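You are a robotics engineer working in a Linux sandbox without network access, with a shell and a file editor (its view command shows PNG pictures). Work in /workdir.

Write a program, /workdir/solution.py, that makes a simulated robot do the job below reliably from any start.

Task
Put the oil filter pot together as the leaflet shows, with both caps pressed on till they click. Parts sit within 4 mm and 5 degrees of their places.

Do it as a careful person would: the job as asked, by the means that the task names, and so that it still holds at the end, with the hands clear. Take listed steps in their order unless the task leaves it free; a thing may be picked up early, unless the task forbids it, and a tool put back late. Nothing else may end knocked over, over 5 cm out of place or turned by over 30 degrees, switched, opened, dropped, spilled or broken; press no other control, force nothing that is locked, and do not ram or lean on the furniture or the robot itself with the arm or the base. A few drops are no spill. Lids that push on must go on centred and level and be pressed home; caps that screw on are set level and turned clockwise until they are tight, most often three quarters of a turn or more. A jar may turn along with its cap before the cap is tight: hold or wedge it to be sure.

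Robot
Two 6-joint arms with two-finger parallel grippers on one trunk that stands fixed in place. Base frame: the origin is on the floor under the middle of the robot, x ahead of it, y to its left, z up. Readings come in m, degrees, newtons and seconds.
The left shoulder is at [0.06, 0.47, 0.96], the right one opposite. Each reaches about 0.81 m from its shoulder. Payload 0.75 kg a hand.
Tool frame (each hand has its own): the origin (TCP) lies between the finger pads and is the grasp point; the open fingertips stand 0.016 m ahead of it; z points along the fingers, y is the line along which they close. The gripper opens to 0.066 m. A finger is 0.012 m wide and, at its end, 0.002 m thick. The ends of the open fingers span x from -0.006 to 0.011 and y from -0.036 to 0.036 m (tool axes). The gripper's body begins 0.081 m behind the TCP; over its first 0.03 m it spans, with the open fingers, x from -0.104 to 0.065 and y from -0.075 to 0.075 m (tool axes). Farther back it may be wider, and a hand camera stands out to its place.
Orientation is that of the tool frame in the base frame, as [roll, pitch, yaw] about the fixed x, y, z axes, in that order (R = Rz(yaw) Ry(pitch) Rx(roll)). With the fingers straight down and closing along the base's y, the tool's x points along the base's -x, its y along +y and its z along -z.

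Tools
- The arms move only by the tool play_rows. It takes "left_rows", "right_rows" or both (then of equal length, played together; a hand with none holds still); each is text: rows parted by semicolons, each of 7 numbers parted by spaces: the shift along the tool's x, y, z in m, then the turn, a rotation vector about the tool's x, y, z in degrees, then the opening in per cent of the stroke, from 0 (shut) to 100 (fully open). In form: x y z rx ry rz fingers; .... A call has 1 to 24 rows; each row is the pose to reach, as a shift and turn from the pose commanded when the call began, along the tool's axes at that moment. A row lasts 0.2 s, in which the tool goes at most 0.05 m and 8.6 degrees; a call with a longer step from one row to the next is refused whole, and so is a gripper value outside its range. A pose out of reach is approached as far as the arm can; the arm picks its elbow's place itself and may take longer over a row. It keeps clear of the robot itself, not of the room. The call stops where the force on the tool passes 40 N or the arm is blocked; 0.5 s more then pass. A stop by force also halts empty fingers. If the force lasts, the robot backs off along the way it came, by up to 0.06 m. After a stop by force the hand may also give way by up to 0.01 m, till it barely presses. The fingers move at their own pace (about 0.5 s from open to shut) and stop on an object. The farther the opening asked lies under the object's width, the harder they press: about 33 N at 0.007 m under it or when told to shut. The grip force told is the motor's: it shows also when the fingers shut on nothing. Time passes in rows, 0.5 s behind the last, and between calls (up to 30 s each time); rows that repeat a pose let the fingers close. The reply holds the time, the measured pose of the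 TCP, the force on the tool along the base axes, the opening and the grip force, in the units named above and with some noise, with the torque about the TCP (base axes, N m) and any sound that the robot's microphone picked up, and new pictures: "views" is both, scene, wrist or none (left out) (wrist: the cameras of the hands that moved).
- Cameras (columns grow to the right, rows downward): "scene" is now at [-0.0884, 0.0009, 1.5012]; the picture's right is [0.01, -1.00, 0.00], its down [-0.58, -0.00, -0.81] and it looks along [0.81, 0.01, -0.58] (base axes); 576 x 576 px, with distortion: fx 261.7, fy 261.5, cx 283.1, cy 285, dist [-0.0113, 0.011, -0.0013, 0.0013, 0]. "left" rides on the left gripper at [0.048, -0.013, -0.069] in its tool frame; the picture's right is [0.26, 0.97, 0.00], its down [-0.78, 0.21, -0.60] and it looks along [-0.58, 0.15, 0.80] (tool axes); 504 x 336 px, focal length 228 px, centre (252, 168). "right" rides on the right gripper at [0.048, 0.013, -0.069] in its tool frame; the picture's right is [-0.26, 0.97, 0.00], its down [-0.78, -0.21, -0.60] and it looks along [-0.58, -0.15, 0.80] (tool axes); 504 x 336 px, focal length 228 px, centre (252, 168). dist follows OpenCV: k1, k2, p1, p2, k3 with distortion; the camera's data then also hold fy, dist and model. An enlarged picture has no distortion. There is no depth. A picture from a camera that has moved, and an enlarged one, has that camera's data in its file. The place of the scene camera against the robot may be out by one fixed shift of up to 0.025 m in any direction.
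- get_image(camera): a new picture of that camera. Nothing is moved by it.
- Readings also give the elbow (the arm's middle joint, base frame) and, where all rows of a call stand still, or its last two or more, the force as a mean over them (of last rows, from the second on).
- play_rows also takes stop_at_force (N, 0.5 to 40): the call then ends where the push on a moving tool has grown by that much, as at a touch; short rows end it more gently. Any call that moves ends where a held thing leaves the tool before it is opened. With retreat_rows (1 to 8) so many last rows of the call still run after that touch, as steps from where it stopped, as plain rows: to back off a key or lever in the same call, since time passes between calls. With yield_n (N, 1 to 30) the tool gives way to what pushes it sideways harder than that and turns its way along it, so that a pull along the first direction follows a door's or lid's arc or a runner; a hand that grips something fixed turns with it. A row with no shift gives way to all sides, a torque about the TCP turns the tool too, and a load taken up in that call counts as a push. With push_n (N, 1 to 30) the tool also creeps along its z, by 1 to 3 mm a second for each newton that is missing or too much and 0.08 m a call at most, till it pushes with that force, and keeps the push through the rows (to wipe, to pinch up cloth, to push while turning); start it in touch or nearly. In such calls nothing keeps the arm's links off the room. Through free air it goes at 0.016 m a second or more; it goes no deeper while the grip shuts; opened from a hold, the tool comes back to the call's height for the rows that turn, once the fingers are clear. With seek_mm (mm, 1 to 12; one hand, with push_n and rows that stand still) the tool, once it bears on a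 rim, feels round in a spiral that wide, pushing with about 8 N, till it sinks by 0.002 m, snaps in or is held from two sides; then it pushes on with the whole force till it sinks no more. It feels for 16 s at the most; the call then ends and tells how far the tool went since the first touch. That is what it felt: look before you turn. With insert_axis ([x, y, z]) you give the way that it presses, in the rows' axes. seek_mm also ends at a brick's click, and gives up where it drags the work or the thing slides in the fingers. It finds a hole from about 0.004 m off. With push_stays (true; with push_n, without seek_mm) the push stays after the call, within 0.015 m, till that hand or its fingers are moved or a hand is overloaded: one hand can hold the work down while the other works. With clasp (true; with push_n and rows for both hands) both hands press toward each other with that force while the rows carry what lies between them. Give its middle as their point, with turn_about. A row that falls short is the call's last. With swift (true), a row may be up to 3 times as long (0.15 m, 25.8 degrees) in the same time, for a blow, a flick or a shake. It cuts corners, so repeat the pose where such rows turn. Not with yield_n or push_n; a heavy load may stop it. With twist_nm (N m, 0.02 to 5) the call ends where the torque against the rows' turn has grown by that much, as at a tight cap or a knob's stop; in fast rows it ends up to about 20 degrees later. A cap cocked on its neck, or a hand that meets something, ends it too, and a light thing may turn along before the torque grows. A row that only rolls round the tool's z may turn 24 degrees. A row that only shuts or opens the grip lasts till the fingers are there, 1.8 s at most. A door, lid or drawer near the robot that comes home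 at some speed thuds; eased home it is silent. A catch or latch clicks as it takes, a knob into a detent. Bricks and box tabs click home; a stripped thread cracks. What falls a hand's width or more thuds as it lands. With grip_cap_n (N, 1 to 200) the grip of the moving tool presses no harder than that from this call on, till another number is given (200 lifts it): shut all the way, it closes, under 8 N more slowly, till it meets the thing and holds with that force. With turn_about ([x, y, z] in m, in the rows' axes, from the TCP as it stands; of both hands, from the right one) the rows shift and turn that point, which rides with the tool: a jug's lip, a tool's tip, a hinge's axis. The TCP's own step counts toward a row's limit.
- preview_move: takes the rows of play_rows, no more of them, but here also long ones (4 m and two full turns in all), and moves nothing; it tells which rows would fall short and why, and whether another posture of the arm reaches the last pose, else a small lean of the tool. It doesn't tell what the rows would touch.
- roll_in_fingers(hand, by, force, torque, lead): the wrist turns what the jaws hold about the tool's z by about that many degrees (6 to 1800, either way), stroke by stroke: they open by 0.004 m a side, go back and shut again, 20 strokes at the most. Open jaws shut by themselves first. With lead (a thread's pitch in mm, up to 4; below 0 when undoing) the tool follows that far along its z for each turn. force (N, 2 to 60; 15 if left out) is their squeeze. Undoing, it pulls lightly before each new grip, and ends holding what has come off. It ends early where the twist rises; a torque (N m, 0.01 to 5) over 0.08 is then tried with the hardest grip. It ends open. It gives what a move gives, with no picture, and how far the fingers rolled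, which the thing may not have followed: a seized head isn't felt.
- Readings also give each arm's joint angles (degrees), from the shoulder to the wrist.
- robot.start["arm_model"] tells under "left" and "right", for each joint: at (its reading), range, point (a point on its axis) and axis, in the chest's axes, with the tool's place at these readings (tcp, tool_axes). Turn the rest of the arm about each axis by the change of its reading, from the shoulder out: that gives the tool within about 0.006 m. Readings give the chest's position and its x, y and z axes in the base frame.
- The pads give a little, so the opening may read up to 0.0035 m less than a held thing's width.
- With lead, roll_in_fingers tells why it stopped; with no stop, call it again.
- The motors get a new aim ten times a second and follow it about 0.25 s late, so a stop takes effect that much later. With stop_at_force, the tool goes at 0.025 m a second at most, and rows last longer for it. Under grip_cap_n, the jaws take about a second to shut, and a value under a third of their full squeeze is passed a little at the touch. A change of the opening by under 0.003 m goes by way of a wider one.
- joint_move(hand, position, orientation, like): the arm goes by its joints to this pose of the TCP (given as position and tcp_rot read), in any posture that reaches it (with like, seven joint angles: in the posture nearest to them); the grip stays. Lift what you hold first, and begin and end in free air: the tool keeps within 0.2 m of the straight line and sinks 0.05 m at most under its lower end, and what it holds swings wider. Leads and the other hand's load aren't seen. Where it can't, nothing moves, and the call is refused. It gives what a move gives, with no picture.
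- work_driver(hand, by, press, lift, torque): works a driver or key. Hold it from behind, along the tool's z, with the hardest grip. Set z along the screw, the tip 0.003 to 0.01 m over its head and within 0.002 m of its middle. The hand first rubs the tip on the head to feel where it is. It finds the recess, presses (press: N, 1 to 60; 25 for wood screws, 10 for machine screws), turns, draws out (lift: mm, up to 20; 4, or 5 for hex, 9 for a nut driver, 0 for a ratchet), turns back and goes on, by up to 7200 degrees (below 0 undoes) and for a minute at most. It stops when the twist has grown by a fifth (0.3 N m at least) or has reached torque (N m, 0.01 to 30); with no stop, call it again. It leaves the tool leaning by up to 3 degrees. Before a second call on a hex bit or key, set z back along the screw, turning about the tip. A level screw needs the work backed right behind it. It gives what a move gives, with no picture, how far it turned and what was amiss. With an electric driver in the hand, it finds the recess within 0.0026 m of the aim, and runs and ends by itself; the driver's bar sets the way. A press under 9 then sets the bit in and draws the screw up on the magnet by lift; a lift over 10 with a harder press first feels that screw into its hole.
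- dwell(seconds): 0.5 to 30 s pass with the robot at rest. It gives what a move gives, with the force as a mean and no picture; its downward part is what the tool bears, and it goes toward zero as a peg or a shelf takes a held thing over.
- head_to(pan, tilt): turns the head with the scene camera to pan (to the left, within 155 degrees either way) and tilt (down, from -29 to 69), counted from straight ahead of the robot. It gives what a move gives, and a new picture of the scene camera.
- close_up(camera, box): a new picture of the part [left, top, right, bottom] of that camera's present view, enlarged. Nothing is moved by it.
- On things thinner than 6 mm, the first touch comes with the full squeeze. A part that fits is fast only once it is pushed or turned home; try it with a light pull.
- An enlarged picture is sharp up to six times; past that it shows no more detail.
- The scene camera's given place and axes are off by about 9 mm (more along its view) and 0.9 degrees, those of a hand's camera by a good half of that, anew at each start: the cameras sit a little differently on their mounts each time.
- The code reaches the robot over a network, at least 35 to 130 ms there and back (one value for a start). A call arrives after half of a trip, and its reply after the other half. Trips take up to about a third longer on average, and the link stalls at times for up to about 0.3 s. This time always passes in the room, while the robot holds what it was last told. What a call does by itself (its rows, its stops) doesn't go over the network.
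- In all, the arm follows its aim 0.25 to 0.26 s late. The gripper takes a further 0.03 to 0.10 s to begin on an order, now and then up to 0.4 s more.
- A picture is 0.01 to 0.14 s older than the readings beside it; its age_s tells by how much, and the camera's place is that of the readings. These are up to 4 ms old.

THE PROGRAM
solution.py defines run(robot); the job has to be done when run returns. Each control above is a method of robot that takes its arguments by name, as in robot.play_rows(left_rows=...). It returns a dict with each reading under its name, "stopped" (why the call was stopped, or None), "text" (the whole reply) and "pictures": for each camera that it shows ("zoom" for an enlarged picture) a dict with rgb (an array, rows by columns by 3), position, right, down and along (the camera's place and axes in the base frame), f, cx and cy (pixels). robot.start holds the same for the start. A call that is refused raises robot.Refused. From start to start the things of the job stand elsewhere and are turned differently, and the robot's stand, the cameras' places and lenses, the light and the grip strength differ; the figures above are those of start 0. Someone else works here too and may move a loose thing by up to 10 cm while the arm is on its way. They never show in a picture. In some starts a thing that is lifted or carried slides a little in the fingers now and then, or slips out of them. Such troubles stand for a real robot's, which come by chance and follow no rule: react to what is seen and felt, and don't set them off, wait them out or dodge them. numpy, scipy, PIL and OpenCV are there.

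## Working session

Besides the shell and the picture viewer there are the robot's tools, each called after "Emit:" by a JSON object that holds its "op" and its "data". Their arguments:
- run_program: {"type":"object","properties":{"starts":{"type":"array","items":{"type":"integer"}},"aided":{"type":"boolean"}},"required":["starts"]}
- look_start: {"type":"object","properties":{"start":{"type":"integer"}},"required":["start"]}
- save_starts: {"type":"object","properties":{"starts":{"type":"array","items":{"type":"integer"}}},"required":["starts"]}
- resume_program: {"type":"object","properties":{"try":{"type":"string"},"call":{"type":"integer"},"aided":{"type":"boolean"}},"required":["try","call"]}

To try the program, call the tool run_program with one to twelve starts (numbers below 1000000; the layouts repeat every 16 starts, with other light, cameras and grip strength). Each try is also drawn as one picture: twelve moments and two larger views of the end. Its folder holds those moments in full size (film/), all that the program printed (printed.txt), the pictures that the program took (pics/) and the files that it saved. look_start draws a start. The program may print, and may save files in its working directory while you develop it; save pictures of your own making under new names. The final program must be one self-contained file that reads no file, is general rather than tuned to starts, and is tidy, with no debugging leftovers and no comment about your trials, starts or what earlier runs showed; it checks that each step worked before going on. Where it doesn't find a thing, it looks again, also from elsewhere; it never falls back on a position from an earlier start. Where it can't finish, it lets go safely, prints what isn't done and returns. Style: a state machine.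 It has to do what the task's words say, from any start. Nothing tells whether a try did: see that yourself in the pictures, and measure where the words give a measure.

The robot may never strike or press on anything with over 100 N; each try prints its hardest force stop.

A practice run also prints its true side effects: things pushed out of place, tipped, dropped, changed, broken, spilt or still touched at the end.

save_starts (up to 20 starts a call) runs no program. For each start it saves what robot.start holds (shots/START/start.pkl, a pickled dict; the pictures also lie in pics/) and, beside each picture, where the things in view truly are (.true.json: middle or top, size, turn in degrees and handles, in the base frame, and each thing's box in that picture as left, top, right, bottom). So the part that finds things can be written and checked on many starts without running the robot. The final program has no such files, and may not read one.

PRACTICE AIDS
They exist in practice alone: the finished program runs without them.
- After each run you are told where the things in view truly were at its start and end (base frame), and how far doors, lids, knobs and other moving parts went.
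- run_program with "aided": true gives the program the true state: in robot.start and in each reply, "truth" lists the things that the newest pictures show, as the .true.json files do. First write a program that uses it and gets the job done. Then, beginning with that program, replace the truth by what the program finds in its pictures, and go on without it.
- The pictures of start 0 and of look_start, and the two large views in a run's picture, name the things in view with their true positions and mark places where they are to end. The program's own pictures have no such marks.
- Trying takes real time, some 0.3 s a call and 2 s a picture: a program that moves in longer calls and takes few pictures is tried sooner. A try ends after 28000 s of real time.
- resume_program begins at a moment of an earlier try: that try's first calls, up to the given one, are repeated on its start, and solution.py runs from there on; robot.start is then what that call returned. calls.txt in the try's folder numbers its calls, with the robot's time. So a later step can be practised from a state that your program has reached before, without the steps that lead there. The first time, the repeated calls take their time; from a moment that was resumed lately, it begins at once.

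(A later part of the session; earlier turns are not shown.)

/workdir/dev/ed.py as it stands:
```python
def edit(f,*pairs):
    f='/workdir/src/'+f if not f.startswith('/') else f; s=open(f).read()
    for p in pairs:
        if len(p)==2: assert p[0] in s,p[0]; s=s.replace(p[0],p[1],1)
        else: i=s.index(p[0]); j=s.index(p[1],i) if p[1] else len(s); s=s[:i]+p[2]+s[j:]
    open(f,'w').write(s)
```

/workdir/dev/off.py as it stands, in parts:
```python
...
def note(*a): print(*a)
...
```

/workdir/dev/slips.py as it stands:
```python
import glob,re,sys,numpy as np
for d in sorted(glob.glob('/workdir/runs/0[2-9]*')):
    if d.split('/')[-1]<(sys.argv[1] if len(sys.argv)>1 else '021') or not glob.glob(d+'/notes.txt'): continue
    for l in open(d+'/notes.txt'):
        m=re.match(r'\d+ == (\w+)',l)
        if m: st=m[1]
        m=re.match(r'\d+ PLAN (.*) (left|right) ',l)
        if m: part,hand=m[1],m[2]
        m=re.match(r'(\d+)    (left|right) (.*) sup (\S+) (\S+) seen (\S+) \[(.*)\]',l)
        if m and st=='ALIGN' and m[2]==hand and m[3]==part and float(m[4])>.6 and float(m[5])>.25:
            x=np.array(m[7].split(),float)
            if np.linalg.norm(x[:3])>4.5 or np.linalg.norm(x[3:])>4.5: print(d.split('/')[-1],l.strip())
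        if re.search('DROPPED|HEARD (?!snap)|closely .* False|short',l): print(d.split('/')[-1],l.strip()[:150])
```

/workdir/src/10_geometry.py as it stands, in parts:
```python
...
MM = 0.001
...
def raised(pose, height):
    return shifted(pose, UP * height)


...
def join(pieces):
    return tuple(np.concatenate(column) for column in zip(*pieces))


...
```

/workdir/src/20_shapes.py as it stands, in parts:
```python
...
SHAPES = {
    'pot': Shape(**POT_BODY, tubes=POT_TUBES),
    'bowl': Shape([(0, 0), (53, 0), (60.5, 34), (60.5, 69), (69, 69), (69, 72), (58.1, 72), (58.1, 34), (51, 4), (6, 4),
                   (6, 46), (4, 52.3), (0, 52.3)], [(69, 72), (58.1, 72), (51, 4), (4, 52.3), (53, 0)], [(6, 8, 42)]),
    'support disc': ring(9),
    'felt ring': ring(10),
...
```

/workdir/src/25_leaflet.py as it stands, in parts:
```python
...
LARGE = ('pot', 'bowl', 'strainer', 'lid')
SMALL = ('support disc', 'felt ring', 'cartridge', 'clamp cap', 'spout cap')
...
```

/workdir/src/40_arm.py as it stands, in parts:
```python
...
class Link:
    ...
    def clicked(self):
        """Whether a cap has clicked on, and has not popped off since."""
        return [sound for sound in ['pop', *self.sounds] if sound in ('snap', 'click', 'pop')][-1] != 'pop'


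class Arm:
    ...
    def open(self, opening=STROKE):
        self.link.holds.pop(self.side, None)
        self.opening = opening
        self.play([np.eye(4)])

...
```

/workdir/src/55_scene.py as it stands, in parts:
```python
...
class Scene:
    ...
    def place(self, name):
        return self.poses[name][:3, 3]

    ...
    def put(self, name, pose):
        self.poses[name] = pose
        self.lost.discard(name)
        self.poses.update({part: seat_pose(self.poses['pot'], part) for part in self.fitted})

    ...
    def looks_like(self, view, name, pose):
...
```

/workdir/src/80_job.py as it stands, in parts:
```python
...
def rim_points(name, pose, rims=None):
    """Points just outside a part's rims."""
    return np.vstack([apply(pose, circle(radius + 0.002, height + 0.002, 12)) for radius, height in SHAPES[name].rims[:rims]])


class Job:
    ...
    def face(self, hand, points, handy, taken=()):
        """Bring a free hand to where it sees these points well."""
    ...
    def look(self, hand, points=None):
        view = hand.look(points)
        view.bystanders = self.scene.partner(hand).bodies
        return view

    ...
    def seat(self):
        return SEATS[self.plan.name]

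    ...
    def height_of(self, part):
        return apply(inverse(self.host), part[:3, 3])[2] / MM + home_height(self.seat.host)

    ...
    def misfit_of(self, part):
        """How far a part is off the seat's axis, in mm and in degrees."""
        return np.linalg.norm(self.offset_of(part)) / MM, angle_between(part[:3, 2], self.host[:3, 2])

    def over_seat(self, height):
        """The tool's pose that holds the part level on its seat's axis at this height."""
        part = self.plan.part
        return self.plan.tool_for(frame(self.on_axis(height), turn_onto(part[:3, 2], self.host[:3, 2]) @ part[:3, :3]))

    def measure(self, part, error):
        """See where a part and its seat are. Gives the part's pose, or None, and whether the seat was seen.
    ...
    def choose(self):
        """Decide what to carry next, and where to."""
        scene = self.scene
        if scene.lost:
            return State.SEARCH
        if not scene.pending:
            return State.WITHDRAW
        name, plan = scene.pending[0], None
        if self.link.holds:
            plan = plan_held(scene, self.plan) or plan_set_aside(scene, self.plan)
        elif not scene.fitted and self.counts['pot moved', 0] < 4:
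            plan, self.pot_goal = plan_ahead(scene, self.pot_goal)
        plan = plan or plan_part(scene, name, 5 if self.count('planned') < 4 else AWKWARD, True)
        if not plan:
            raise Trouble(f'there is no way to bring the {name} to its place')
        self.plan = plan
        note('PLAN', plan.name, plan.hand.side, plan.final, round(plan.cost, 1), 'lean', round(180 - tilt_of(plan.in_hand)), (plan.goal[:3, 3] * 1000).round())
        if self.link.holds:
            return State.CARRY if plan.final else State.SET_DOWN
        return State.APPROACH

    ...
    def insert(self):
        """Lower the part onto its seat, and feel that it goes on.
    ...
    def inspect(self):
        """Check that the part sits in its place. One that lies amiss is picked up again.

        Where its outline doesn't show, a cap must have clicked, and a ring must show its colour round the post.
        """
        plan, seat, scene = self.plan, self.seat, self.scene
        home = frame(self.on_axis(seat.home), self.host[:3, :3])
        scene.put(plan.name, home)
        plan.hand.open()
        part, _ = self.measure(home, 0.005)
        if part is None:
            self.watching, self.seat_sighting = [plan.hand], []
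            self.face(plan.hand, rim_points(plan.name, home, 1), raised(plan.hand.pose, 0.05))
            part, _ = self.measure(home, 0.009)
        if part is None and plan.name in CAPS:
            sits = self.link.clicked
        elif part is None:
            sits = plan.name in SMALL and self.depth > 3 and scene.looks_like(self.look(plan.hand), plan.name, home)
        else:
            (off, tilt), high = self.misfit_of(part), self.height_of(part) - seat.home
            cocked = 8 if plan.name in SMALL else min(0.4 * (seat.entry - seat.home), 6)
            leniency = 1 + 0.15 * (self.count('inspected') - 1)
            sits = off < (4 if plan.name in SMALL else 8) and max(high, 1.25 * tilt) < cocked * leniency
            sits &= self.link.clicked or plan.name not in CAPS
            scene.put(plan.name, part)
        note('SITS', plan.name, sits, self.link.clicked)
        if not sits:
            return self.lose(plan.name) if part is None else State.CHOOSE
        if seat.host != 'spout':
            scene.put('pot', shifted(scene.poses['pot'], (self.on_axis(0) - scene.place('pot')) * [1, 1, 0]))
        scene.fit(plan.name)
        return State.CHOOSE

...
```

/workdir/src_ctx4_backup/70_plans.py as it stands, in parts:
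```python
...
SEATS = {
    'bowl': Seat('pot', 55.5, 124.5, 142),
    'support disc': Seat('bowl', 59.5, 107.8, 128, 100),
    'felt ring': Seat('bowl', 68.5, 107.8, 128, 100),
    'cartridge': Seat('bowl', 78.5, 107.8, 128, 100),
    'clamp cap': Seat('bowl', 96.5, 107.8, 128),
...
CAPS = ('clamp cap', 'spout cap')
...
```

View /tmp/a.png

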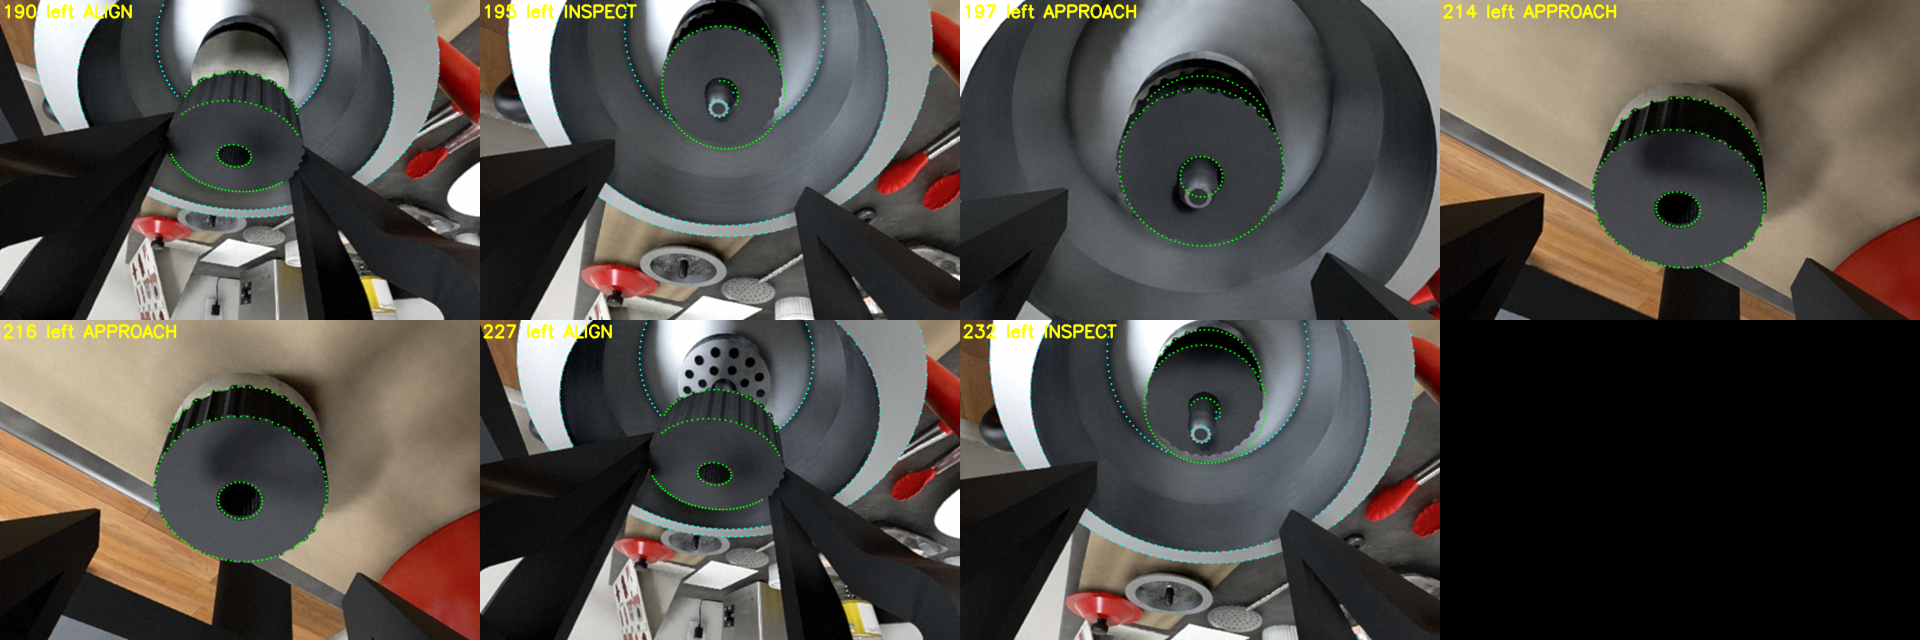

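```bash
cd /workdir; cat src/30_vision.py src/50_finding.py
```

```text
# ---------------------------------------------------------------- pictures

def camera_pose(picture):
    u, _, vt = np.linalg.svd(np.column_stack([picture['right'], picture['down'], picture['along']]))
    return frame(picture['position'], u @ vt)


class Lens:
    """A pinhole camera at some pose, with a mask of what its own fingers hide."""

    def __init__(self, focal, centre, size, pose):
        self.focal, self.centre, self.size, self.pose = focal, np.array(centre), np.array(size), pose
        self.hidden = np.zeros(self.size[::-1], np.uint8)

    @property
    def eye(self):
        return self.pose[:3, 3]

    def local(self, points):
        return (points - self.eye) @ self.pose[:3, :3]

    def project(self, points):
        p = self.local(points)
        return self.centre + self.focal * p[..., :2] / np.maximum(p[..., 2:], 1e-3)

    def pixel_size(self, point):
        return max(self.local(point)[2], 0.03) / self.focal

    def frames(self, pixels, border=3):
        return ((pixels > border) & (pixels < self.size - 1 - border)).all(-1)

    def index(self, pixels):
        pixels = np.clip(np.rint(pixels), 0, self.size - 1).astype(np.int32)
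        return pixels[..., 1], pixels[..., 0]

    def shows(self, pixels):
        return self.frames(pixels) & (self.hidden[self.index(pixels)] == 0)

    def hide(self, corners, margin=3):
        """Mask the convex body with these corners."""
        corners = corners[self.local(corners)[:, 2] > 0.004]
        if len(corners) > 2:
            hull = cv2.convexHull(np.clip(self.project(corners), -20000, 20000).astype(np.int32))
            cv2.fillConvexPoly(self.hidden, hull, 1)
            cv2.polylines(self.hidden, [hull], True, 1, 2 * margin + 1)


class View(Lens):
    """A hand's picture, with its colour gradients."""

    BINS = 12

    def __init__(self, picture, pose, hand, joints):
        self.rgb, self.hand, self.joints = picture['rgb'], hand, joints
        super().__init__(picture['f'], (picture['cx'] - 0.5, picture['cy'] - 0.5), self.rgb.shape[1::-1], pose)
        tone = cv2.GaussianBlur(np.sqrt(self.rgb.astype(np.float32) / 255 + 0.02), (0, 0), 1.1)
        self.gx = cv2.Sobel(tone, cv2.CV_32F, 1, 0, scale=1 / 8)
        self.gy = cv2.Sobel(tone, cv2.CV_32F, 0, 1, scale=1 / 8)
        self.grain = max(0.002, float(np.percentile(np.sqrt((self.gx ** 2 + self.gy ** 2).sum(2))[::3, ::3], 35)))
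        self.bystanders = []
        self._maps = {}

    @property
    def tool(self):
        return self.pose @ inverse(self.hand.mount)

    def coarse(self, point, pixel):
        """The view with no finer pixels than this at a point."""
        share = self.pixel_size(point) / max(pixel, 1e-9)
        if share > 0.9:
            return self
        rgb = cv2.resize(self.rgb, None, fx=share, fy=share, interpolation=cv2.INTER_AREA)
        cx, cy = (self.centre + 0.5) * share
        view = View(dict(rgb=rgb, f=self.focal * share, cx=cx, cy=cy), self.pose, self.hand, self.joints)
        view.hidden = cv2.resize(self.hidden, rgb.shape[1::-1], interpolation=cv2.INTER_NEAREST)
        view.bystanders, view.grain = self.bystanders, min(view.grain, self.grain)
        return view

    def normals(self, points, tangents):
        pixels = self.project(points)
        along = unit(self.project(points + 1e-4 * tangents) - pixels + 1e-12)
        return pixels, np.stack([along[..., 1], -along[..., 0]], -1)

    def colours(self, points):
        pixels = self.project(points)
        return self.rgb[self.index(pixels[self.shows(pixels)])].astype(float)

    def strength(self, slope):
        """How surely a gradient of this size is an edge, from 0 to 1."""
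        excess = np.maximum(slope - 2 * self.grain, 0)
        return excess / (excess + 2 * self.grain)

    def edge_maps(self, slack):
        """For each direction, a map of the edges that lie within some pixels."""
        if slack not in self._maps:
            xx, yy, xy = (self.gx ** 2).sum(2), (self.gy ** 2).sum(2), (self.gx * self.gy).sum(2)
            direction, slope = 0.5 * np.arctan2(2 * xy, xx - yy), np.sqrt(xx + yy)
            u, v = np.meshgrid(*(np.arange(n, dtype=np.float32) for n in self.size))
            du, dv = np.cos(direction), np.sin(direction)
            crest = np.ones(slope.shape, bool)
            for side in (1, -1):
                crest &= slope >= cv2.remap(slope, u + side * du, v + side * dv, cv2.INTER_LINEAR)
            sure = self.strength(slope) * crest * (self.hidden == 0)
            sure[:2] = sure[-2:] = sure[:, :2] = sure[:, -2:] = 0
            maps = []
            for k in range(self.BINS):
                agree = np.clip((np.cos(2 * (direction - k * np.pi / self.BINS)) - 0.7) / 0.2, 0, 1)
                near = cv2.dilate((sure * agree).astype(np.float32), np.ones((2 * slack + 1,) * 2, np.uint8))
                near = cv2.GaussianBlur(near, (0, 0), 0.4 + 0.4 * slack)
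                maps.append(near - 0.7 * cv2.blur(near, (8 * slack + 9,) * 2))
            self._maps[slack] = np.stack(maps)
        return self._maps[slack]

    def edge_scores(self, points, tangents, shifts, slack):
        """How well an outline lies on edges after each of the shifts."""
        maps = self.edge_maps(slack)
        normals = self.normals(points + shifts.mean(0), tangents)[1]
        bins = np.rint(np.arctan2(normals[:, 1], normals[:, 0]) / np.pi * self.BINS).astype(int) % self.BINS
        offsets = (bins * maps[0].size).astype(np.int32)
        points, scores = self.local(points).astype(np.float32), []
        for chunk in np.array_split((shifts @ self.pose[:3, :3]).astype(np.float32), len(shifts) // 500 + 1):
            scale = np.float32(self.focal) / np.maximum(points[:, 2] + chunk[:, 2:], np.float32(1e-3))
            u, v = (np.clip((points[:, k] + chunk[:, k, None]) * scale + np.float32(self.centre[k] + 0.5),
                            0, float(self.size[k] - 1)).astype(np.int32) for k in (0, 1))
            scores.append(maps.take(offsets + v * int(self.size[0]) + u).mean(1))
        return np.concatenate(scores)

    def nearest_edges(self, pixels, normals, reach):
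        """Offset along each normal to the likeliest edge, and how sure that edge is."""
        steps = span(reach, 0.5)
        grid = (pixels[:, None] + steps[:, None] * normals[:, None]).astype(np.float32)
        gx, gy = (cv2.remap(g, grid[..., 0], grid[..., 1], cv2.INTER_CUBIC) for g in (self.gx, self.gy))
        nx, ny = normals[:, None, :1], normals[:, None, 1:]
        across = np.linalg.norm(gx * nx + gy * ny, axis=2)
        along = np.linalg.norm(gy * nx - gx * ny, axis=2)[:, 1:-1]
        before, middle, after = across[:, :-2], across[:, 1:-1], across[:, 2:]
        sure = self.strength(middle) * ((middle > before) & (middle >= after) & (middle > 2 * along))
        best = (np.arange(len(pixels)), (sure * np.exp(-2 * (steps[1:-1] / reach) ** 2)).argmax(1))
        bend = np.minimum(before[best] - 2 * middle[best] + after[best], -1e-9)
        return steps[1:-1][best[1]] + np.clip(0.25 * (before[best] - after[best]) / bend, -0.25, 0.25), sure[best]


@dataclass
class Fit:
    """A body's pose in a picture. support is the share of its visible outline that lies on edges, least that share in
    the weakest direction, and seen the share of the outline that is visible."""
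    pose: np.ndarray
    support: float = 0.0
    seen: float = 0.0
    covariance: np.ndarray = None
    least: float = 0.0

    @property
    def score(self):
        return self.support * np.sqrt(self.seen)

    @property
    def credible(self):
        return self.support > 0.5 and self.least > 0.2 and self.seen > 0.16


def fit_outline(view, outline, start, expected, spread, reaches):
    """Move a body until its outline lies on the picture's edges.

    outline(pose) gives the visible edge points and their directions in the body's frame, and the share of the
    whole outline that they make up. spread is how far the pose may lie from the expected one (m, degrees).
    """
    pose, stiffness = start.copy(), np.diag(1 / np.asarray(spread, float) ** 2)
    for reach in reaches:
        points, tangents, seen = outline(pose)
        if len(points) < 12:
            return Fit(pose)
        pixels, normals = view.normals(apply(pose, points), tangents @ pose[:3, :3].T)
        offsets, sure = view.nearest_edges(pixels, normals, reach)
        targets = pixels + offsets[:, None] * normals
        for _ in range(4):
            world = apply(pose, points)
            local = view.local(world)
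            errors = ((view.project(world) - targets) * normals).sum(1)
            slant = -(normals * local[:, :2]).sum(1) / local[:, 2]
            pull = (np.column_stack([normals, slant]) * view.focal / local[:, 2:]) @ view.pose[:3, :3].T
            jacobian = np.hstack([pull, np.radians(np.cross(world - pose[:3, 3], pull))])
            weights = sure / (1 + (errors / max(0.5, reach / 4)) ** 2) * min(1, 60 / len(points)) / 0.5 ** 2
            away = np.r_[pose[:3, 3] - expected[:3, 3], turn_vector(pose[:3, :3] @ expected[:3, :3].T)]
            covariance = np.linalg.inv(jacobian.T @ (weights[:, None] * jacobian) + stiffness)
            step = -covariance @ (jacobian.T @ (weights * errors) + stiffness @ away)
            pose = frame(pose[:3, 3] + step[:3], turn(step[3:]) @ pose[:3, :3])
    borne = np.minimum(1.6 * sure, 1) * np.exp(-(errors / 1.2) ** 2)
    facing = (normals @ circle(1, 0, 24)[:12, :2].T) ** 4 + 1e-3
    return Fit(pose, borne.mean(), seen, covariance, (borne @ facing / facing.sum(0)).min())


def peaks(places, scores, count, apart):
    """The best-scoring places, no two of them close together."""
    chosen, left = [], np.argsort(-scores)[:20000]
    while len(left) and len(chosen) < count:
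        chosen.append(left[0])
        left = left[np.linalg.norm(places[left] - places[left[0]], axis=1) > apart]
    return chosen


# ---------------------------------------------------------------- finding things in pictures

BOARD_HALF = np.array([0.1, 0.47])
WORK_AREA = np.array([(0.22, -0.56), (0.74, 0.72)])
SIGHT = 0.5
# A circle on each part, as radius and height in mm, that shows its colour.
PAINT = {'pot': (66.2, 90), 'bowl': (63.5, 72.5), 'strainer': (61.5, 17), 'lid': (61.5, 11), 'support disc': (21.5, 9.5),
         'felt ring': (18, 10.5), 'cartridge': (17, 18.5), 'clamp cap': (10, 14.5), 'spout cap': (6, 18.5)}


def unhidden(view, points, others):
    """Which points show in the view, given the (shape, pose) of the things that may stand before them."""
    free = view.shows(view.project(points))
    for shape, pose in others:
        back = inverse(pose)
        free[free] = ~shape.blocks(apply(back, points[free]), apply(back, view.eye), 1.5 * MM)
    return free


def visible_outline(view, shape, others=()):
    def outline(pose):
        points, tangents = shape.edges(apply(inverse(pose), view.eye), 4 * view.pixel_size(pose[:3, 3]))
        free = unhidden(view, apply(pose, points), others)
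        return points[free], tangents[free], free.mean() if len(free) else 0.0
    return outline


def settle_on_edges(view, shape, start, expected, spread, others=(), reach=4):
    reaches = [r for r in (14, 10, 7, 5, 4, 3) if r <= reach] + [2, 2]
    return fit_outline(view, visible_outline(view, shape, others), start, expected, spread, reaches)


def refine(view, shape, expected, error, tilt, others):
    """Fit a body that lies within some error (m) and tilt (degrees) of where it is expected."""
    view = view.coarse(expected[:3, 3], shape.ripple)
    points, tangents, _ = visible_outline(view, shape, others)(expected)
    if len(points) < 12:
        return Fit(expected)
    points, tangents = apply(expected, points), tangents @ expected[:3, :3].T
    middle = points.mean(0)
    pixel, axes = view.pixel_size(middle), turn_onto(UP, unit(middle - view.eye))
    slack = int(np.clip(round(error / pixel / 12), 1, 3))
    deep = 2 * slack * pixel * np.linalg.norm(middle - view.eye) / shape.radius
    across = span(error, 1.5 * slack * pixel)
    shifts = lattice(across, across, span(error, deep)) @ axes.T
    scores = view.edge_scores(points, tangents, shifts, slack) - 0.08 * (shifts ** 2).sum(1) / error ** 2
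    fits = [settle_on_edges(view, shape, shifted(expected, shifts[i]), expected, [error] * 3 + [tilt, tilt, 1], others,
                            2 * slack + 3) for i in peaks(shifts @ axes[:, :2], scores, 2, 5 * slack * pixel)]
    return max(fits, key=lambda fit: fit.support)


def pose_vector(pose):
    """Place and tilt of a turned body."""
    return np.r_[pose[:3, 3], np.degrees([-pose[1, 2], pose[0, 2]])]


def combine(expected, spreads, sightings):
    """The poses of some bodies in one arm's frame that agree best with the sightings of both hands' cameras.

    sightings holds (index of the body, its radius, the eye, the fit, whether that eye is the other arm's).
    """
    count, centre = len(expected), expected[0][:3, 3]
    information = np.diag(1 / np.r_[np.ravel(spreads), [0.008] * 3, [0.8] * 2] ** 2)
    pull = np.zeros(len(information))
    for index, radius, eye, fit, foreign in sightings:
        ray, lever = fit.pose[:3, 3] - eye, fit.pose[:3, 3] - centre
        noise = fit.covariance[:5, :5] + np.diag(np.array([0.25 * MM] * 3 + [0.3] * 2) ** 2)
        noise[:3, :3] += np.outer(ray, ray) * (0.2 * MM / radius) ** 2
        design = np.zeros((5, len(pull)))
        design[:, 5 * index:5 * index + 5] = np.eye(5)
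        if foreign:
            design[:, -5:] = np.eye(5)
            design[:3, -2:] = np.radians(np.cross(np.eye(3)[:2], lever)).T
        weight = design.T @ np.linalg.inv(noise)
        information += weight @ design
        pull += weight @ (pose_vector(fit.pose) - pose_vector(expected[index]))
    steps = np.linalg.solve(information, pull).reshape(-1, 5)[:count]
    return [frame(pose[:3, 3] + step[:3], turn([*step[3:], 0]) @ pose[:3, :3]) for pose, step in zip(expected, steps)]


def paint_of(view, name, pose, others=()):
    """Median colour of a part's face, and how speckled it is; None where it doesn't show."""
    local, eye = circle(*np.array(PAINT[name]) * MM, 72), apply(inverse(pose), view.eye)
    faces = unit(local * [1, 1, 0]) if name == 'pot' else UP
    points = apply(pose, local[~SHAPES[name].blocks(local, eye, -0.4 * MM) & ((unit(eye - local) * faces).sum(1) > 0.2)])
    colours = view.colours(points[unhidden(view, points, others)])
    if len(colours) < 8:
        return None
    light = colours.sum(1)
    return np.median(colours, 0) + 1, np.percentile(np.abs(light[2:] - light[:-2]), 80) / (np.percentile(light, 80) + 30)


def sweep(view, shape, feet, rotation, slack):
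    """Score a shape's outline at each of these places. Gives the places that are in sight, and their scores.

    The edges that run across the outline's length are scored apart, so that a straight line doesn't pass for it.
    """
    tops = feet + rotation[:, 2] * shape.height
    feet = feet[view.frames(view.project(tops), -10) & (np.linalg.norm(tops - view.eye, axis=1) < SIGHT)]
    tiles = np.floor(feet[:, :2] / 0.07) @ [1000, 1]
    scores = np.zeros(len(feet))
    for tile in np.unique(tiles):
        middle = feet[tiles == tile].mean(0)
        points, tangents = shape.edges(rotation.T @ (view.eye - middle), 3 * view.pixel_size(middle))
        keep = np.linspace(0, len(points) - 1, min(len(points), 56)).astype(int)
        points, tangents = points[keep] @ rotation.T, tangents[keep] @ rotation.T
        normals = view.normals(points + middle, tangents)[1]
        order = np.argsort(np.abs(normals @ np.linalg.eigh(normals.T @ normals)[1][:, 1]))
        across, along = (view.edge_scores(points[group], tangents[group], feet[tiles == tile], slack)
                         for group in np.split(order, [len(order) // 3]))
        scores[tiles == tile] = (across + along + 2 * np.minimum(across, along)) / 4
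    return feet, scores


def work_area(step, heights):
    return lattice(*[np.arange(low, high, step) for low, high in WORK_AREA.T], heights)


def is_red(colour):
    return colour[0] > 0.9 * (colour[1] + colour[2])


def rough_sightings(view, name):
    """Where a large part may stand in a view whose camera pose isn't calibrated yet."""
    shape = BODIES[name]
    feet, scores = sweep(view, shape, work_area(0.006, BOARD_Z + span(0.036, 0.012)), np.eye(3), 2)
    found = []
    for i in peaks(feet[:, :2], scores, 4, 0.02):
        if scores[i] < 0.2:
            break
        fit = settle_on_edges(view, shape, frame(feet[i]), frame(feet[i]), [0.02] * 3 + [6, 6, 1], reach=7)
        paint = paint_of(view, name, fit.pose) if fit.support > 0.55 and fit.seen > 0.5 else None
        if paint and is_red(paint[0]) == (name in ('pot', 'lid')) and abs(fit.pose[2, 3] - BOARD_Z) < 0.04 \
                and angle_between(fit.pose[:3, 2], UP) < 11:
            found.append(Sighting(view, name, fit))
    return found


class Sighting:
    """A part as one picture shows it. It keeps its place before the camera when the arm is calibrated anew."""

    def __init__(self, view, name, fit):
        self.view, self.name, self.fit = view, name, fit
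        self.before_camera = inverse(view.pose) @ fit.pose
        self.score = fit.score

    @property
    def pose(self):
        return self.view.pose @ self.before_camera


def calibrate(hands, stands):
    """Find the errors of the joint readings by which each part stands level on the board in all of its sightings.

    stands holds a list of sightings for each part. Gives the parts' places.
    """
    arm_noise = np.diag(np.array([1.5 * MM] * 3 + [0.5] * 2) ** 2)
    whiten = {s: np.linalg.cholesky(np.linalg.inv(s.fit.covariance[:5, :5] + arm_noise)).T for g in stands for s in g}
    spread = np.tile([2.5] * 6 + [4 * MM] * 3, len(hands))

    def misfits(x):
        errors = dict(zip(hands, (x[:len(spread)] * spread).reshape(-1, 9)))
        rows = [x[:len(spread)]]
        for group, place in zip(stands, x[len(spread):].reshape(-1, 2)):
            for s in group:
                hand = s.view.hand
                pose = hand.true_pose(s.view.joints, errors[hand]) @ hand.mount @ s.before_camera
                off = whiten[s] @ (pose_vector(pose) - (*place, BOARD_Z, 0, 0))
                rows.append(off / (1 + off @ off / 12) ** 0.25)
        return np.concatenate(rows)

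    start = np.r_[np.concatenate([hand.errors for hand in hands]) / spread,
                  np.ravel([group[0].pose[:2, 3] for group in stands])]
    x = least_squares(misfits, start, x_scale='jac', max_nfev=15).x
    for hand, errors in zip(hands, (x[:len(spread)] * spread).reshape(-1, 9)):
        hand.errors = errors
    return [np.array([*place, BOARD_Z]) for place in x[len(spread):].reshape(-1, 2)]
```

```bash
cd /workdir/dev; cat > insp.py <<'E'
# insp.py FIRSTRUN: what the inspections measured
from lib import *
import re
rows={}
for d in sorted(glob.glob('/workdir/runs/*')):
    if os.path.basename(d)[:3]<sys.argv[1] or not os.path.exists(d+'/notes.txt'): continue
    L=open(d+'/notes.txt').read().split('\n')
    for a,b in zip(L,L[1:]):
        m=re.match(r'\d+ SITS ([a-z ]+) (True|False)',b); k=re.match(r'\d+ measured \[(.*?)\] \[(.*?)\] (\S+) (\S+)',a)
        if m and k:
            off=np.linalg.norm([float(x) for x in k[2].split()]); rows.setdefault(m[1],[]).append('%s%.1f/%+.1f/%.1f%s'%('' if m[2]=='True' else '!'+os.path.basename(d)[:3]+':',off,float(k[3])-SEATS[m[1]].home,float(k[4]),'' if '0' in k[1] else '?'))
for n,r in rows.items(): print(n,' '.join(r),'\n')
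E
python3 insp.py 018
```

```text
cartridge 0.9/+0.1/1.6 1.9/+1.2/2.6 1.8/+0.9/2.0 0.8/-0.4/1.2 1.7/-0.7/0.2 1.8/+0.1/2.8 2.2/+0.6/3.2 0.8/+0.1/0.8 1.2/-1.3/2.0 !026:0.5/-0.2/0.2? 0.4/-0.9/2.0 0.5/-0.9/2.0 1.0/-0.5/2.5 1.7/+0.4/2.9 1.9/+2.6/5.4 2.5/+1.2/5.2 !028:2.8/+3.4/7.6 1.8/-2.3/1.3 

clamp cap 0.6/+1.5/0.2 0.8/+1.6/0.3 0.5/+1.1/0.3 1.0/+2.2/0.1 1.0/+1.6/0.9 1.6/+2.2/0.2 0.9/+1.6/0.8 0.5/+1.2/0.4 1.3/+2.3/0.4 0.4/+1.9/0.2 0.7/+1.4/0.4 1.1/+1.5/0.3 1.1/+1.7/0.2 1.0/+2.0/0.6 1.1/+1.7/0.1 0.7/+1.6/0.8 

strainer 1.3/-0.1/0.2 0.2/-0.1/0.2 1.5/+0.4/0.3 0.4/+0.3/0.2 0.1/-0.2/0.4 0.3/+0.3/0.2 0.2/-0.5/0.3 0.7/+0.5/0.1 0.3/-1.8/0.7 0.1/-0.9/0.3 0.7/-0.1/0.2 0.9/-0.2/0.1 0.1/-0.2/0.1 0.7/+0.4/0.1 0.6/-0.1/0.2 1.4/-0.2/0.2 

lid !018:4.1/+0.9/0.1 0.3/+1.2/0.5 1.6/+0.8/0.4 1.3/+0.0/0.0 0.6/-1.2/0.3 0.7/-0.5/0.4 0.3/+0.9/0.7 0.7/-0.3/0.3 1.9/-0.1/0.4 !026:2.5/+3.7/0.9 0.7/-0.3/0.5 0.1/-0.2/0.1 0.3/-0.3/0.1 1.3/-0.1/0.1 1.4/+0.1/0.3 0.9/+0.3/0.1 0.3/-0.8/0.5 0.5/+0.2/0.0 

bowl 0.8/-0.2/0.1 0.5/+2.7/0.7 !023:1.2/+3.0/0.4 !023:1.6/+3.2/0.4 !023:1.4/+3.3/0.4 !023:1.7/+3.1/0.3 !023:1.5/+3.1/0.4 !023:1.5/+3.2/0.3 !023:1.7/+3.2/0.3 !023:1.5/+3.1/0.4 !023:0.9/+3.2/0.3 !023:1.2/+2.9/0.3 1.4/+2.7/0.3 0.9/+1.6/0.6 1.7/-0.1/0.7 1.6/-0.1/0.2 1.6/+0.5/0.9 2.6/+6.0/1.0 1.7/+1.0/0.4 2.1/+1.0/1.0 1.1/+1.2/0.1 1.8/+0.3/0.4 2.1/+1.6/0.1 1.6/+0.9/0.2 2.0/+1.3/0.3 2.5/-0.3/0.8 

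support disc 0.4/+0.2/0.8 1.0/+0.6/2.5 1.1/+0.2/1.2 0.9/+0.3/0.2 0.7/+0.4/0.9 1.0/+0.0/1.4 0.5/+0.3/0.9 0.3/+0.9/2.5 0.3/+0.1/0.8 0.8/-0.1/0.0 1.0/+0.2/0.6 1.3/+1.9/1.6 0.0/+0.2/1.1 0.6/-0.2/0.9 0.5/+0.2/0.3 0.7/+0.1/0.8 

felt ring 0.7/-0.2/0.7 0.5/-0.3/1.1 0.6/+0.3/0.4 0.2/+0.5/0.4 0.4/+0.5/0.3 0.4/-0.2/1.4 0.3/-0.2/0.3 0.6/+0.5/1.0 0.5/+0.0/0.4 1.0/-0.2/0.8 0.1/+0.1/0.3 0.7/-0.3/1.8 0.7/+0.3/0.7 0.3/-0.1/0.8 0.1/-0.1/0.7 0.4/+0.0/0.9 

spout cap 0.1/+2.3/0.8 0.8/+2.6/0.9 0.5/+3.1/0.9 3.4/+0.9/0.8 1.3/+0.8/1.7 1.3/+2.2/0.6 0.9/+0.2/0.3 0.2/+2.0/1.3 0.8/+2.7/0.6 1.3/+2.1/1.5 0.4/+2.8/1.0 1.2/+2.6/0.2 1.6/+2.3/0.5 1.0/+3.8/2.1 !028:4.4/+2.5/1.9 0.2/+2.8/1.0 
```

```bash
cd /workdir/dev; cat > /tmp/e.py <<'E'
import sys; sys.path.insert(0,'/workdir/dev')
from ed import edit
edit('80_job.py',
('''    def over_seat(self, height):''','''    def is_home(self, part):
        """Whether a part that is seen at this pose sits in its place. One that hangs on an edge stands higher there."""
        (off, tilt), ledge = self.misfit_of(part), min(self.seat.entry - self.seat.home, 14)
        return off < 8 and self.height_of(part) < self.seat.home + 0.75 * ledge \\
            and np.radians(tilt) * SHAPES[self.plan.name].radius < 0.35 * ledge * MM

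    def over_seat(self, height):'''),
('''        """Check that the part sits in its place. One that lies amiss is picked up again.

        Where its outline doesn't show, a cap must have clicked, and a ring must show its colour round the post.
        """''','''        """Check that the part sits in its place. One that lies amiss in two views is picked up again.

        A cap must have clicked. Where a ring's outline doesn't show, its colour must show round the post.
        """'''),
("        part, _ = self.measure(home, 0.005)\n","        note('SITS'",'''        part, _ = self.measure(home, 0.005)
        if part is None or not self.is_home(part):
            self.watching, self.seat_sighting = [plan.hand], []
            self.face(plan.hand, rim_points(plan.name, home, 1), raised(plan.hand.pose, 0.05))
            again, _ = self.measure(home, 0.009)
            part = part if again is None and plan.name in LARGE else again
        if part is not None:
            scene.put(plan.name, part)
        if plan.name in CAPS:
            sits = self.link.clicked and (part is None or self.is_home(part))
        elif part is None:
            sits = plan.name in SMALL and self.depth > 3 and scene.looks_like(self.look(plan.hand), plan.name, home)
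        else:
            sits = self.is_home(part)
'''),
("self.counts['pot moved', 0] < 4","self.counts['pot moved', 0] < 6"))
E
python3 /tmp/e.py; grep -n "def inspect" -A34 ../src/80_job.py; cd ..; cut -c1-140 runs/028_start16/notes.txt | sed -n '1,40p'
```

```text
502:    def inspect(self):
503-        """Check that the part sits in its place. One that lies amiss in two views is picked up again.
504-
505-        A cap must have clicked. Where a ring's outline doesn't show, its colour must show round the post.
506-        """
507-        plan, seat, scene = self.plan, self.seat, self.scene
508-        home = frame(self.on_axis(seat.home), self.host[:3, :3])
509-        scene.put(plan.name, home)
510-        plan.hand.open()
511-        part, _ = self.measure(home, 0.005)
512-        if part is None or not self.is_home(part):
513-            self.watching, self.seat_sighting = [plan.hand], []
514-            self.face(plan.hand, rim_points(plan.name, home, 1), raised(plan.hand.pose, 0.05))
515-            again, _ = self.measure(home, 0.009)
516-            part = part if again is None and plan.name in LARGE else again
517-        if part is not None:
518-            scene.put(plan.name, part)
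519-        if plan.name in CAPS:
520-            sits = self.link.clicked and (part is None or self.is_home(part))
521-        elif part is None:
522-            sits = plan.name in SMALL and self.depth > 3 and scene.looks_like(self.look(plan.hand), plan.name, home)
523-        else:
524-            sits = self.is_home(part)
525-        note('SITS', plan.name, sits, self.link.clicked)
526-        if not sits:
527-            return self.lose(plan.name) if part is None else State.CHOOSE
528-        if seat.host != 'spout':
529-            scene.put('pot', shifted(scene.poses['pot'], (self.on_axis(0) - scene.place('pot')) * [1, 1, 0]))
530-        scene.fit(plan.name)
531-        return State.CHOOSE
532-
533-    def recover(self):
534-        """After a part has slipped out: see whether it fell into place, else look for it below where it was lost."""
535-        plan, scene = self.plan, self.scene
536-        hand, part = plan.hand, plan.part
0 == CALIBRATE 0s cpu 1
6 == SURVEY 18s cpu 2
45 spout 90 1.54 -0.39
45 votes support disc 2 1.15
45 votes felt ring 11 1.1
45 votes cartridge 3 1.09
45 votes clamp cap 2 1.23
45 votes spout cap 9 1.24
45 {'strainer': [486.0, -258.0, 926.0], 'pot': [507.0, -27.0, 926.0], 'bowl': [503.0, 421.0, 926.0], 'lid': [532.0, -425.0, 926.0], 'support
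45 == CHOOSE 215s cpu 71
45 PLAN clamp cap left False 12.3 lean 35 [509. 283. 926.]
45 == APPROACH 232s cpu 88
45 go left 1 3
48 closely left clamp cap [-2.5  0.8  1.2  1.1  1. ]
48 == GRASP 266s cpu 88
55 down False [ 0.2  0.9 -1.4] 0.0333 True
55 lift [ 6. 11.]
56 == SET_DOWN 288s cpu 88
56 go left 1 1
59 set down False [ 3.6 -0.2  0.7] 0.0333
61 == CHOOSE 308s cpu 88
61 PLAN pot right False 5.1 lean 35 [453.  48. 926.]
61 == APPROACH 312s cpu 93
61 go right 1 16
63 closely right pot [ 2.1  1.7 -0.6  0.2 -0.6]
63 == GRASP 323s cpu 94
67 down False [1.1 0.4 2. ] 0.0029 True
67 == SLIDE_POT 330s cpu 94
68 slid None [ 1.5 -2.4  2.1] 0.0029
69 slid [ 1.4 -0.3 -1.3] 0.0029
71 == CHOOSE 350s cpu 94
71 == SEARCH 350s cpu 94
71 search pot right 0.67 0.82 [0.49 0.03 1.05]
71 go right 1 15
74 closely right pot [-1.7  0.8 -0.1  0.2  1.3]
74 face right 0.32 0.64
74 go right 1 21
76 spout 66 0.32 0.07
76 == CHOOSE 364s cpu 97
76 PLAN bowl left True 5.0 lean 30 [453.  48. 979.]
```

```bash
cd /workdir; awk '/PLAN lid/{c++} c==1' runs/028_start16/notes.txt | cut -c1-130 | head -75; grep " go .* -[0-9]" runs/028*/notes.txt; cd dev; python3 slips.py 028
```

```text
204 PLAN lid right True 6.0 lean 45 [ 451.   45. 1047.]
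204 == APPROACH 774s cpu 115
204 go right 1 9
206 closely right lid [ 3.3 -2.1  0.1 -0.  -0.9]
206 == GRASP 779s cpu 115
213 down False [0.6 1.3 0.2] 0.0288 True
213 lift [11. 28.]
214 == CARRY 796s cpu 115
214 go right 2 3
215 face left 0.43 0.62
215 == ALIGN 804s cpu 115
216    right lid sup 0.63 0.55 seen 0.47 [ 1.3  0.6 -0.4 -0.3  1.2]
216    right strainer sup 0.00 0.00 seen 0.00 [0. 0. 0. 0. 0.]
217    left lid sup 0.73 0.59 seen 0.71 [-2.3 -3.6  1.1 -0.5  0.3]
217    left strainer sup 0.78 0.63 seen 0.62 [-2.8 -2.3  2.8 -0.4  0.1]
217 measured [0, 0, 1] [16.8 23.8 -0.2] 150.9 1.5
220 nudged [-0.6 -1.1  0. ] 131.1
221 nudged [ 0.6  0.4 -0. ] 130.1
222 nudged [ 0.6  0.6 -0. ] 130.6
223 nudged [-0.5 -1.   0. ] 131.3
224 nudged [ 0.5  0.5 -0. ] 129.4
225 nudged [ 0.5  0.5 -0. ] 134.8
226    right lid sup 0.72 0.48 seen 0.51 [ 2.   2.6 -0.3 -1.7  1.3]
226    right strainer sup 0.00 0.00 seen 0.00 [0. 0. 0. 0. 0.]
227    left lid sup 0.73 0.61 seen 0.89 [-3.5 -2.6  2.  -0.3 -0.5]
227    left strainer sup 0.90 0.76 seen 0.15 [-3.2 -3.8  2.3 -0.3 -0.4]
227 measured [0, 0, 1] [ 0.5 -1.   0. ] 135.2 1.2
228 nudged [-0.1 -1.   0. ] 132.0
229 nudged [-0.4  0.8 -0. ] 131.4
230 nudged [-0.5  0.8 -0. ] 131.8
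231 nudged [-1.2  0.4  0. ] 134.0
232 nudged [-1.4  0.2  0. ] 131.2
233 nudged [ 1.   0.1 -0. ] 131.1
234    right lid sup 0.70 0.38 seen 0.51 [ 0.2  0.   0.1 -0.3  0.3]
234    right strainer sup 0.00 0.00 seen 0.00 [0. 0. 0. 0. 0.]
235    left lid sup 0.71 0.59 seen 0.89 [-5.8 -5.5  2.5  1.  -1.4]
235    left strainer sup 0.93 0.81 seen 0.15 [-4.9 -5.   2.3  0.6 -1.1]
235 measured [0, 0, 1] [ 1.5  0.5 -0. ] 131.4 1.5
236 nudged [ 1.9  0.5 -0.1] 131.8
237 nudged [ 1.3 -0.1 -0. ] 134.3
238 nudged [-0.8 -1.4  0. ] 136.5
239 nudged [ 0.4  0.4 -0. ] 135.9
240 nudged [-0.2 -0.3  0. ] 137.0
241    right lid sup 0.70 0.39 seen 0.51 [-0.   0.3  0.3 -0.2  0.3]
241    right strainer sup 0.00 0.00 seen 0.00 [0. 0. 0. 0. 0.]
242    left lid sup 0.73 0.64 seen 0.89 [-5.9 -5.5  2.7  1.1 -1.4]
242    left strainer sup 0.95 0.91 seen 0.16 [-5.5 -5.4  2.4  1.1 -1.1]
242 measured [0, 0, 1] [-0.3 -0.7  0. ] 137.3 0.6
242 == INSERT 850s cpu 117
243 inserted True 128.9 124.4 [4.7, 6.9, 1.6] [-1.1 -1.2  0.1] False
244 inserted False 123.7 124.4 [5.0, 8.1, 3.5] [-1.2 -0.3  0. ] False
245 nudged [-0.4  0.3  0. ] 123.6
246 nudged [-0.1  0.7 -0. ] 123.5
247 nudged [ 0.2  1.  -0. ] 123.8
248 nudged [-0.1  0.6 -0. ] 124.0
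249 nudged [ 0.   0.6 -0. ] 124.0
250 nudged [ 0.2  0.6 -0. ] 124.1
250 == RELEASE 893s cpu 117
252 == INSPECT 897s cpu 117
254    right lid sup 0.71 0.53 seen 0.45 [-2.4 -2.5  0.1 -0.2 -0.4]
254    right strainer sup 0.00 0.00 seen 0.00 [0. 0. 0. 0. 0.]
255    left lid sup 0.74 0.67 seen 1.00 [-6.3 -6.7  2.4  0.8 -1.3]
255    left strainer sup 0.00 0.00 seen 0.00 [-5.6 -5.3  0.1 -1.7 -1.3]
255 measured [0, 0, 1] [ 0.8  1.2 -0. ] 123.5 0.3
255 SITS lid True False
255 == CHOOSE 903s cpu 118
255 PLAN spout cap left True 4.6 lean 40 [ 493.  141. 1026.]
255 == APPROACH 904s cpu 120
255 go left 5 -9
258 closely left spout cap [-1.1  0.6  0.7  1.1 -1.1]
258 == GRASP 922s cpu 122
263 down False [-0.  -0.2 -0. ] 0.0221 True
263 lift [ 2. 17.]
264 == CARRY 932s cpu 122
264 go right 1 5
runs/028_start16/notes.txt:155 go left 3 -1
runs/028_start16/notes.txt:255 go left 5 -9
runs/028_start16/notes.txt:265 go left 3 -3
runs/028_start19/notes.txt:85 go left 3 -1
runs/028_start19/notes.txt:189 go left 5 -3
runs/028_start19/notes.txt:221 go left 3 -1
runs/028_start26/notes.txt:46 go left 3 -1
runs/028_start26/notes.txt:230 go right 1 -1
runs/028_start29/notes.txt:271 go left 3 -1
028_start19 107 closely left clamp cap False
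028_start19 109 closely left clamp cap False
028_start26 29 closely left clamp cap False
028_start29 168 closely left cartridge False
028_start29 170 closely left cartridge False
028_start29 390 HEARD pop
```

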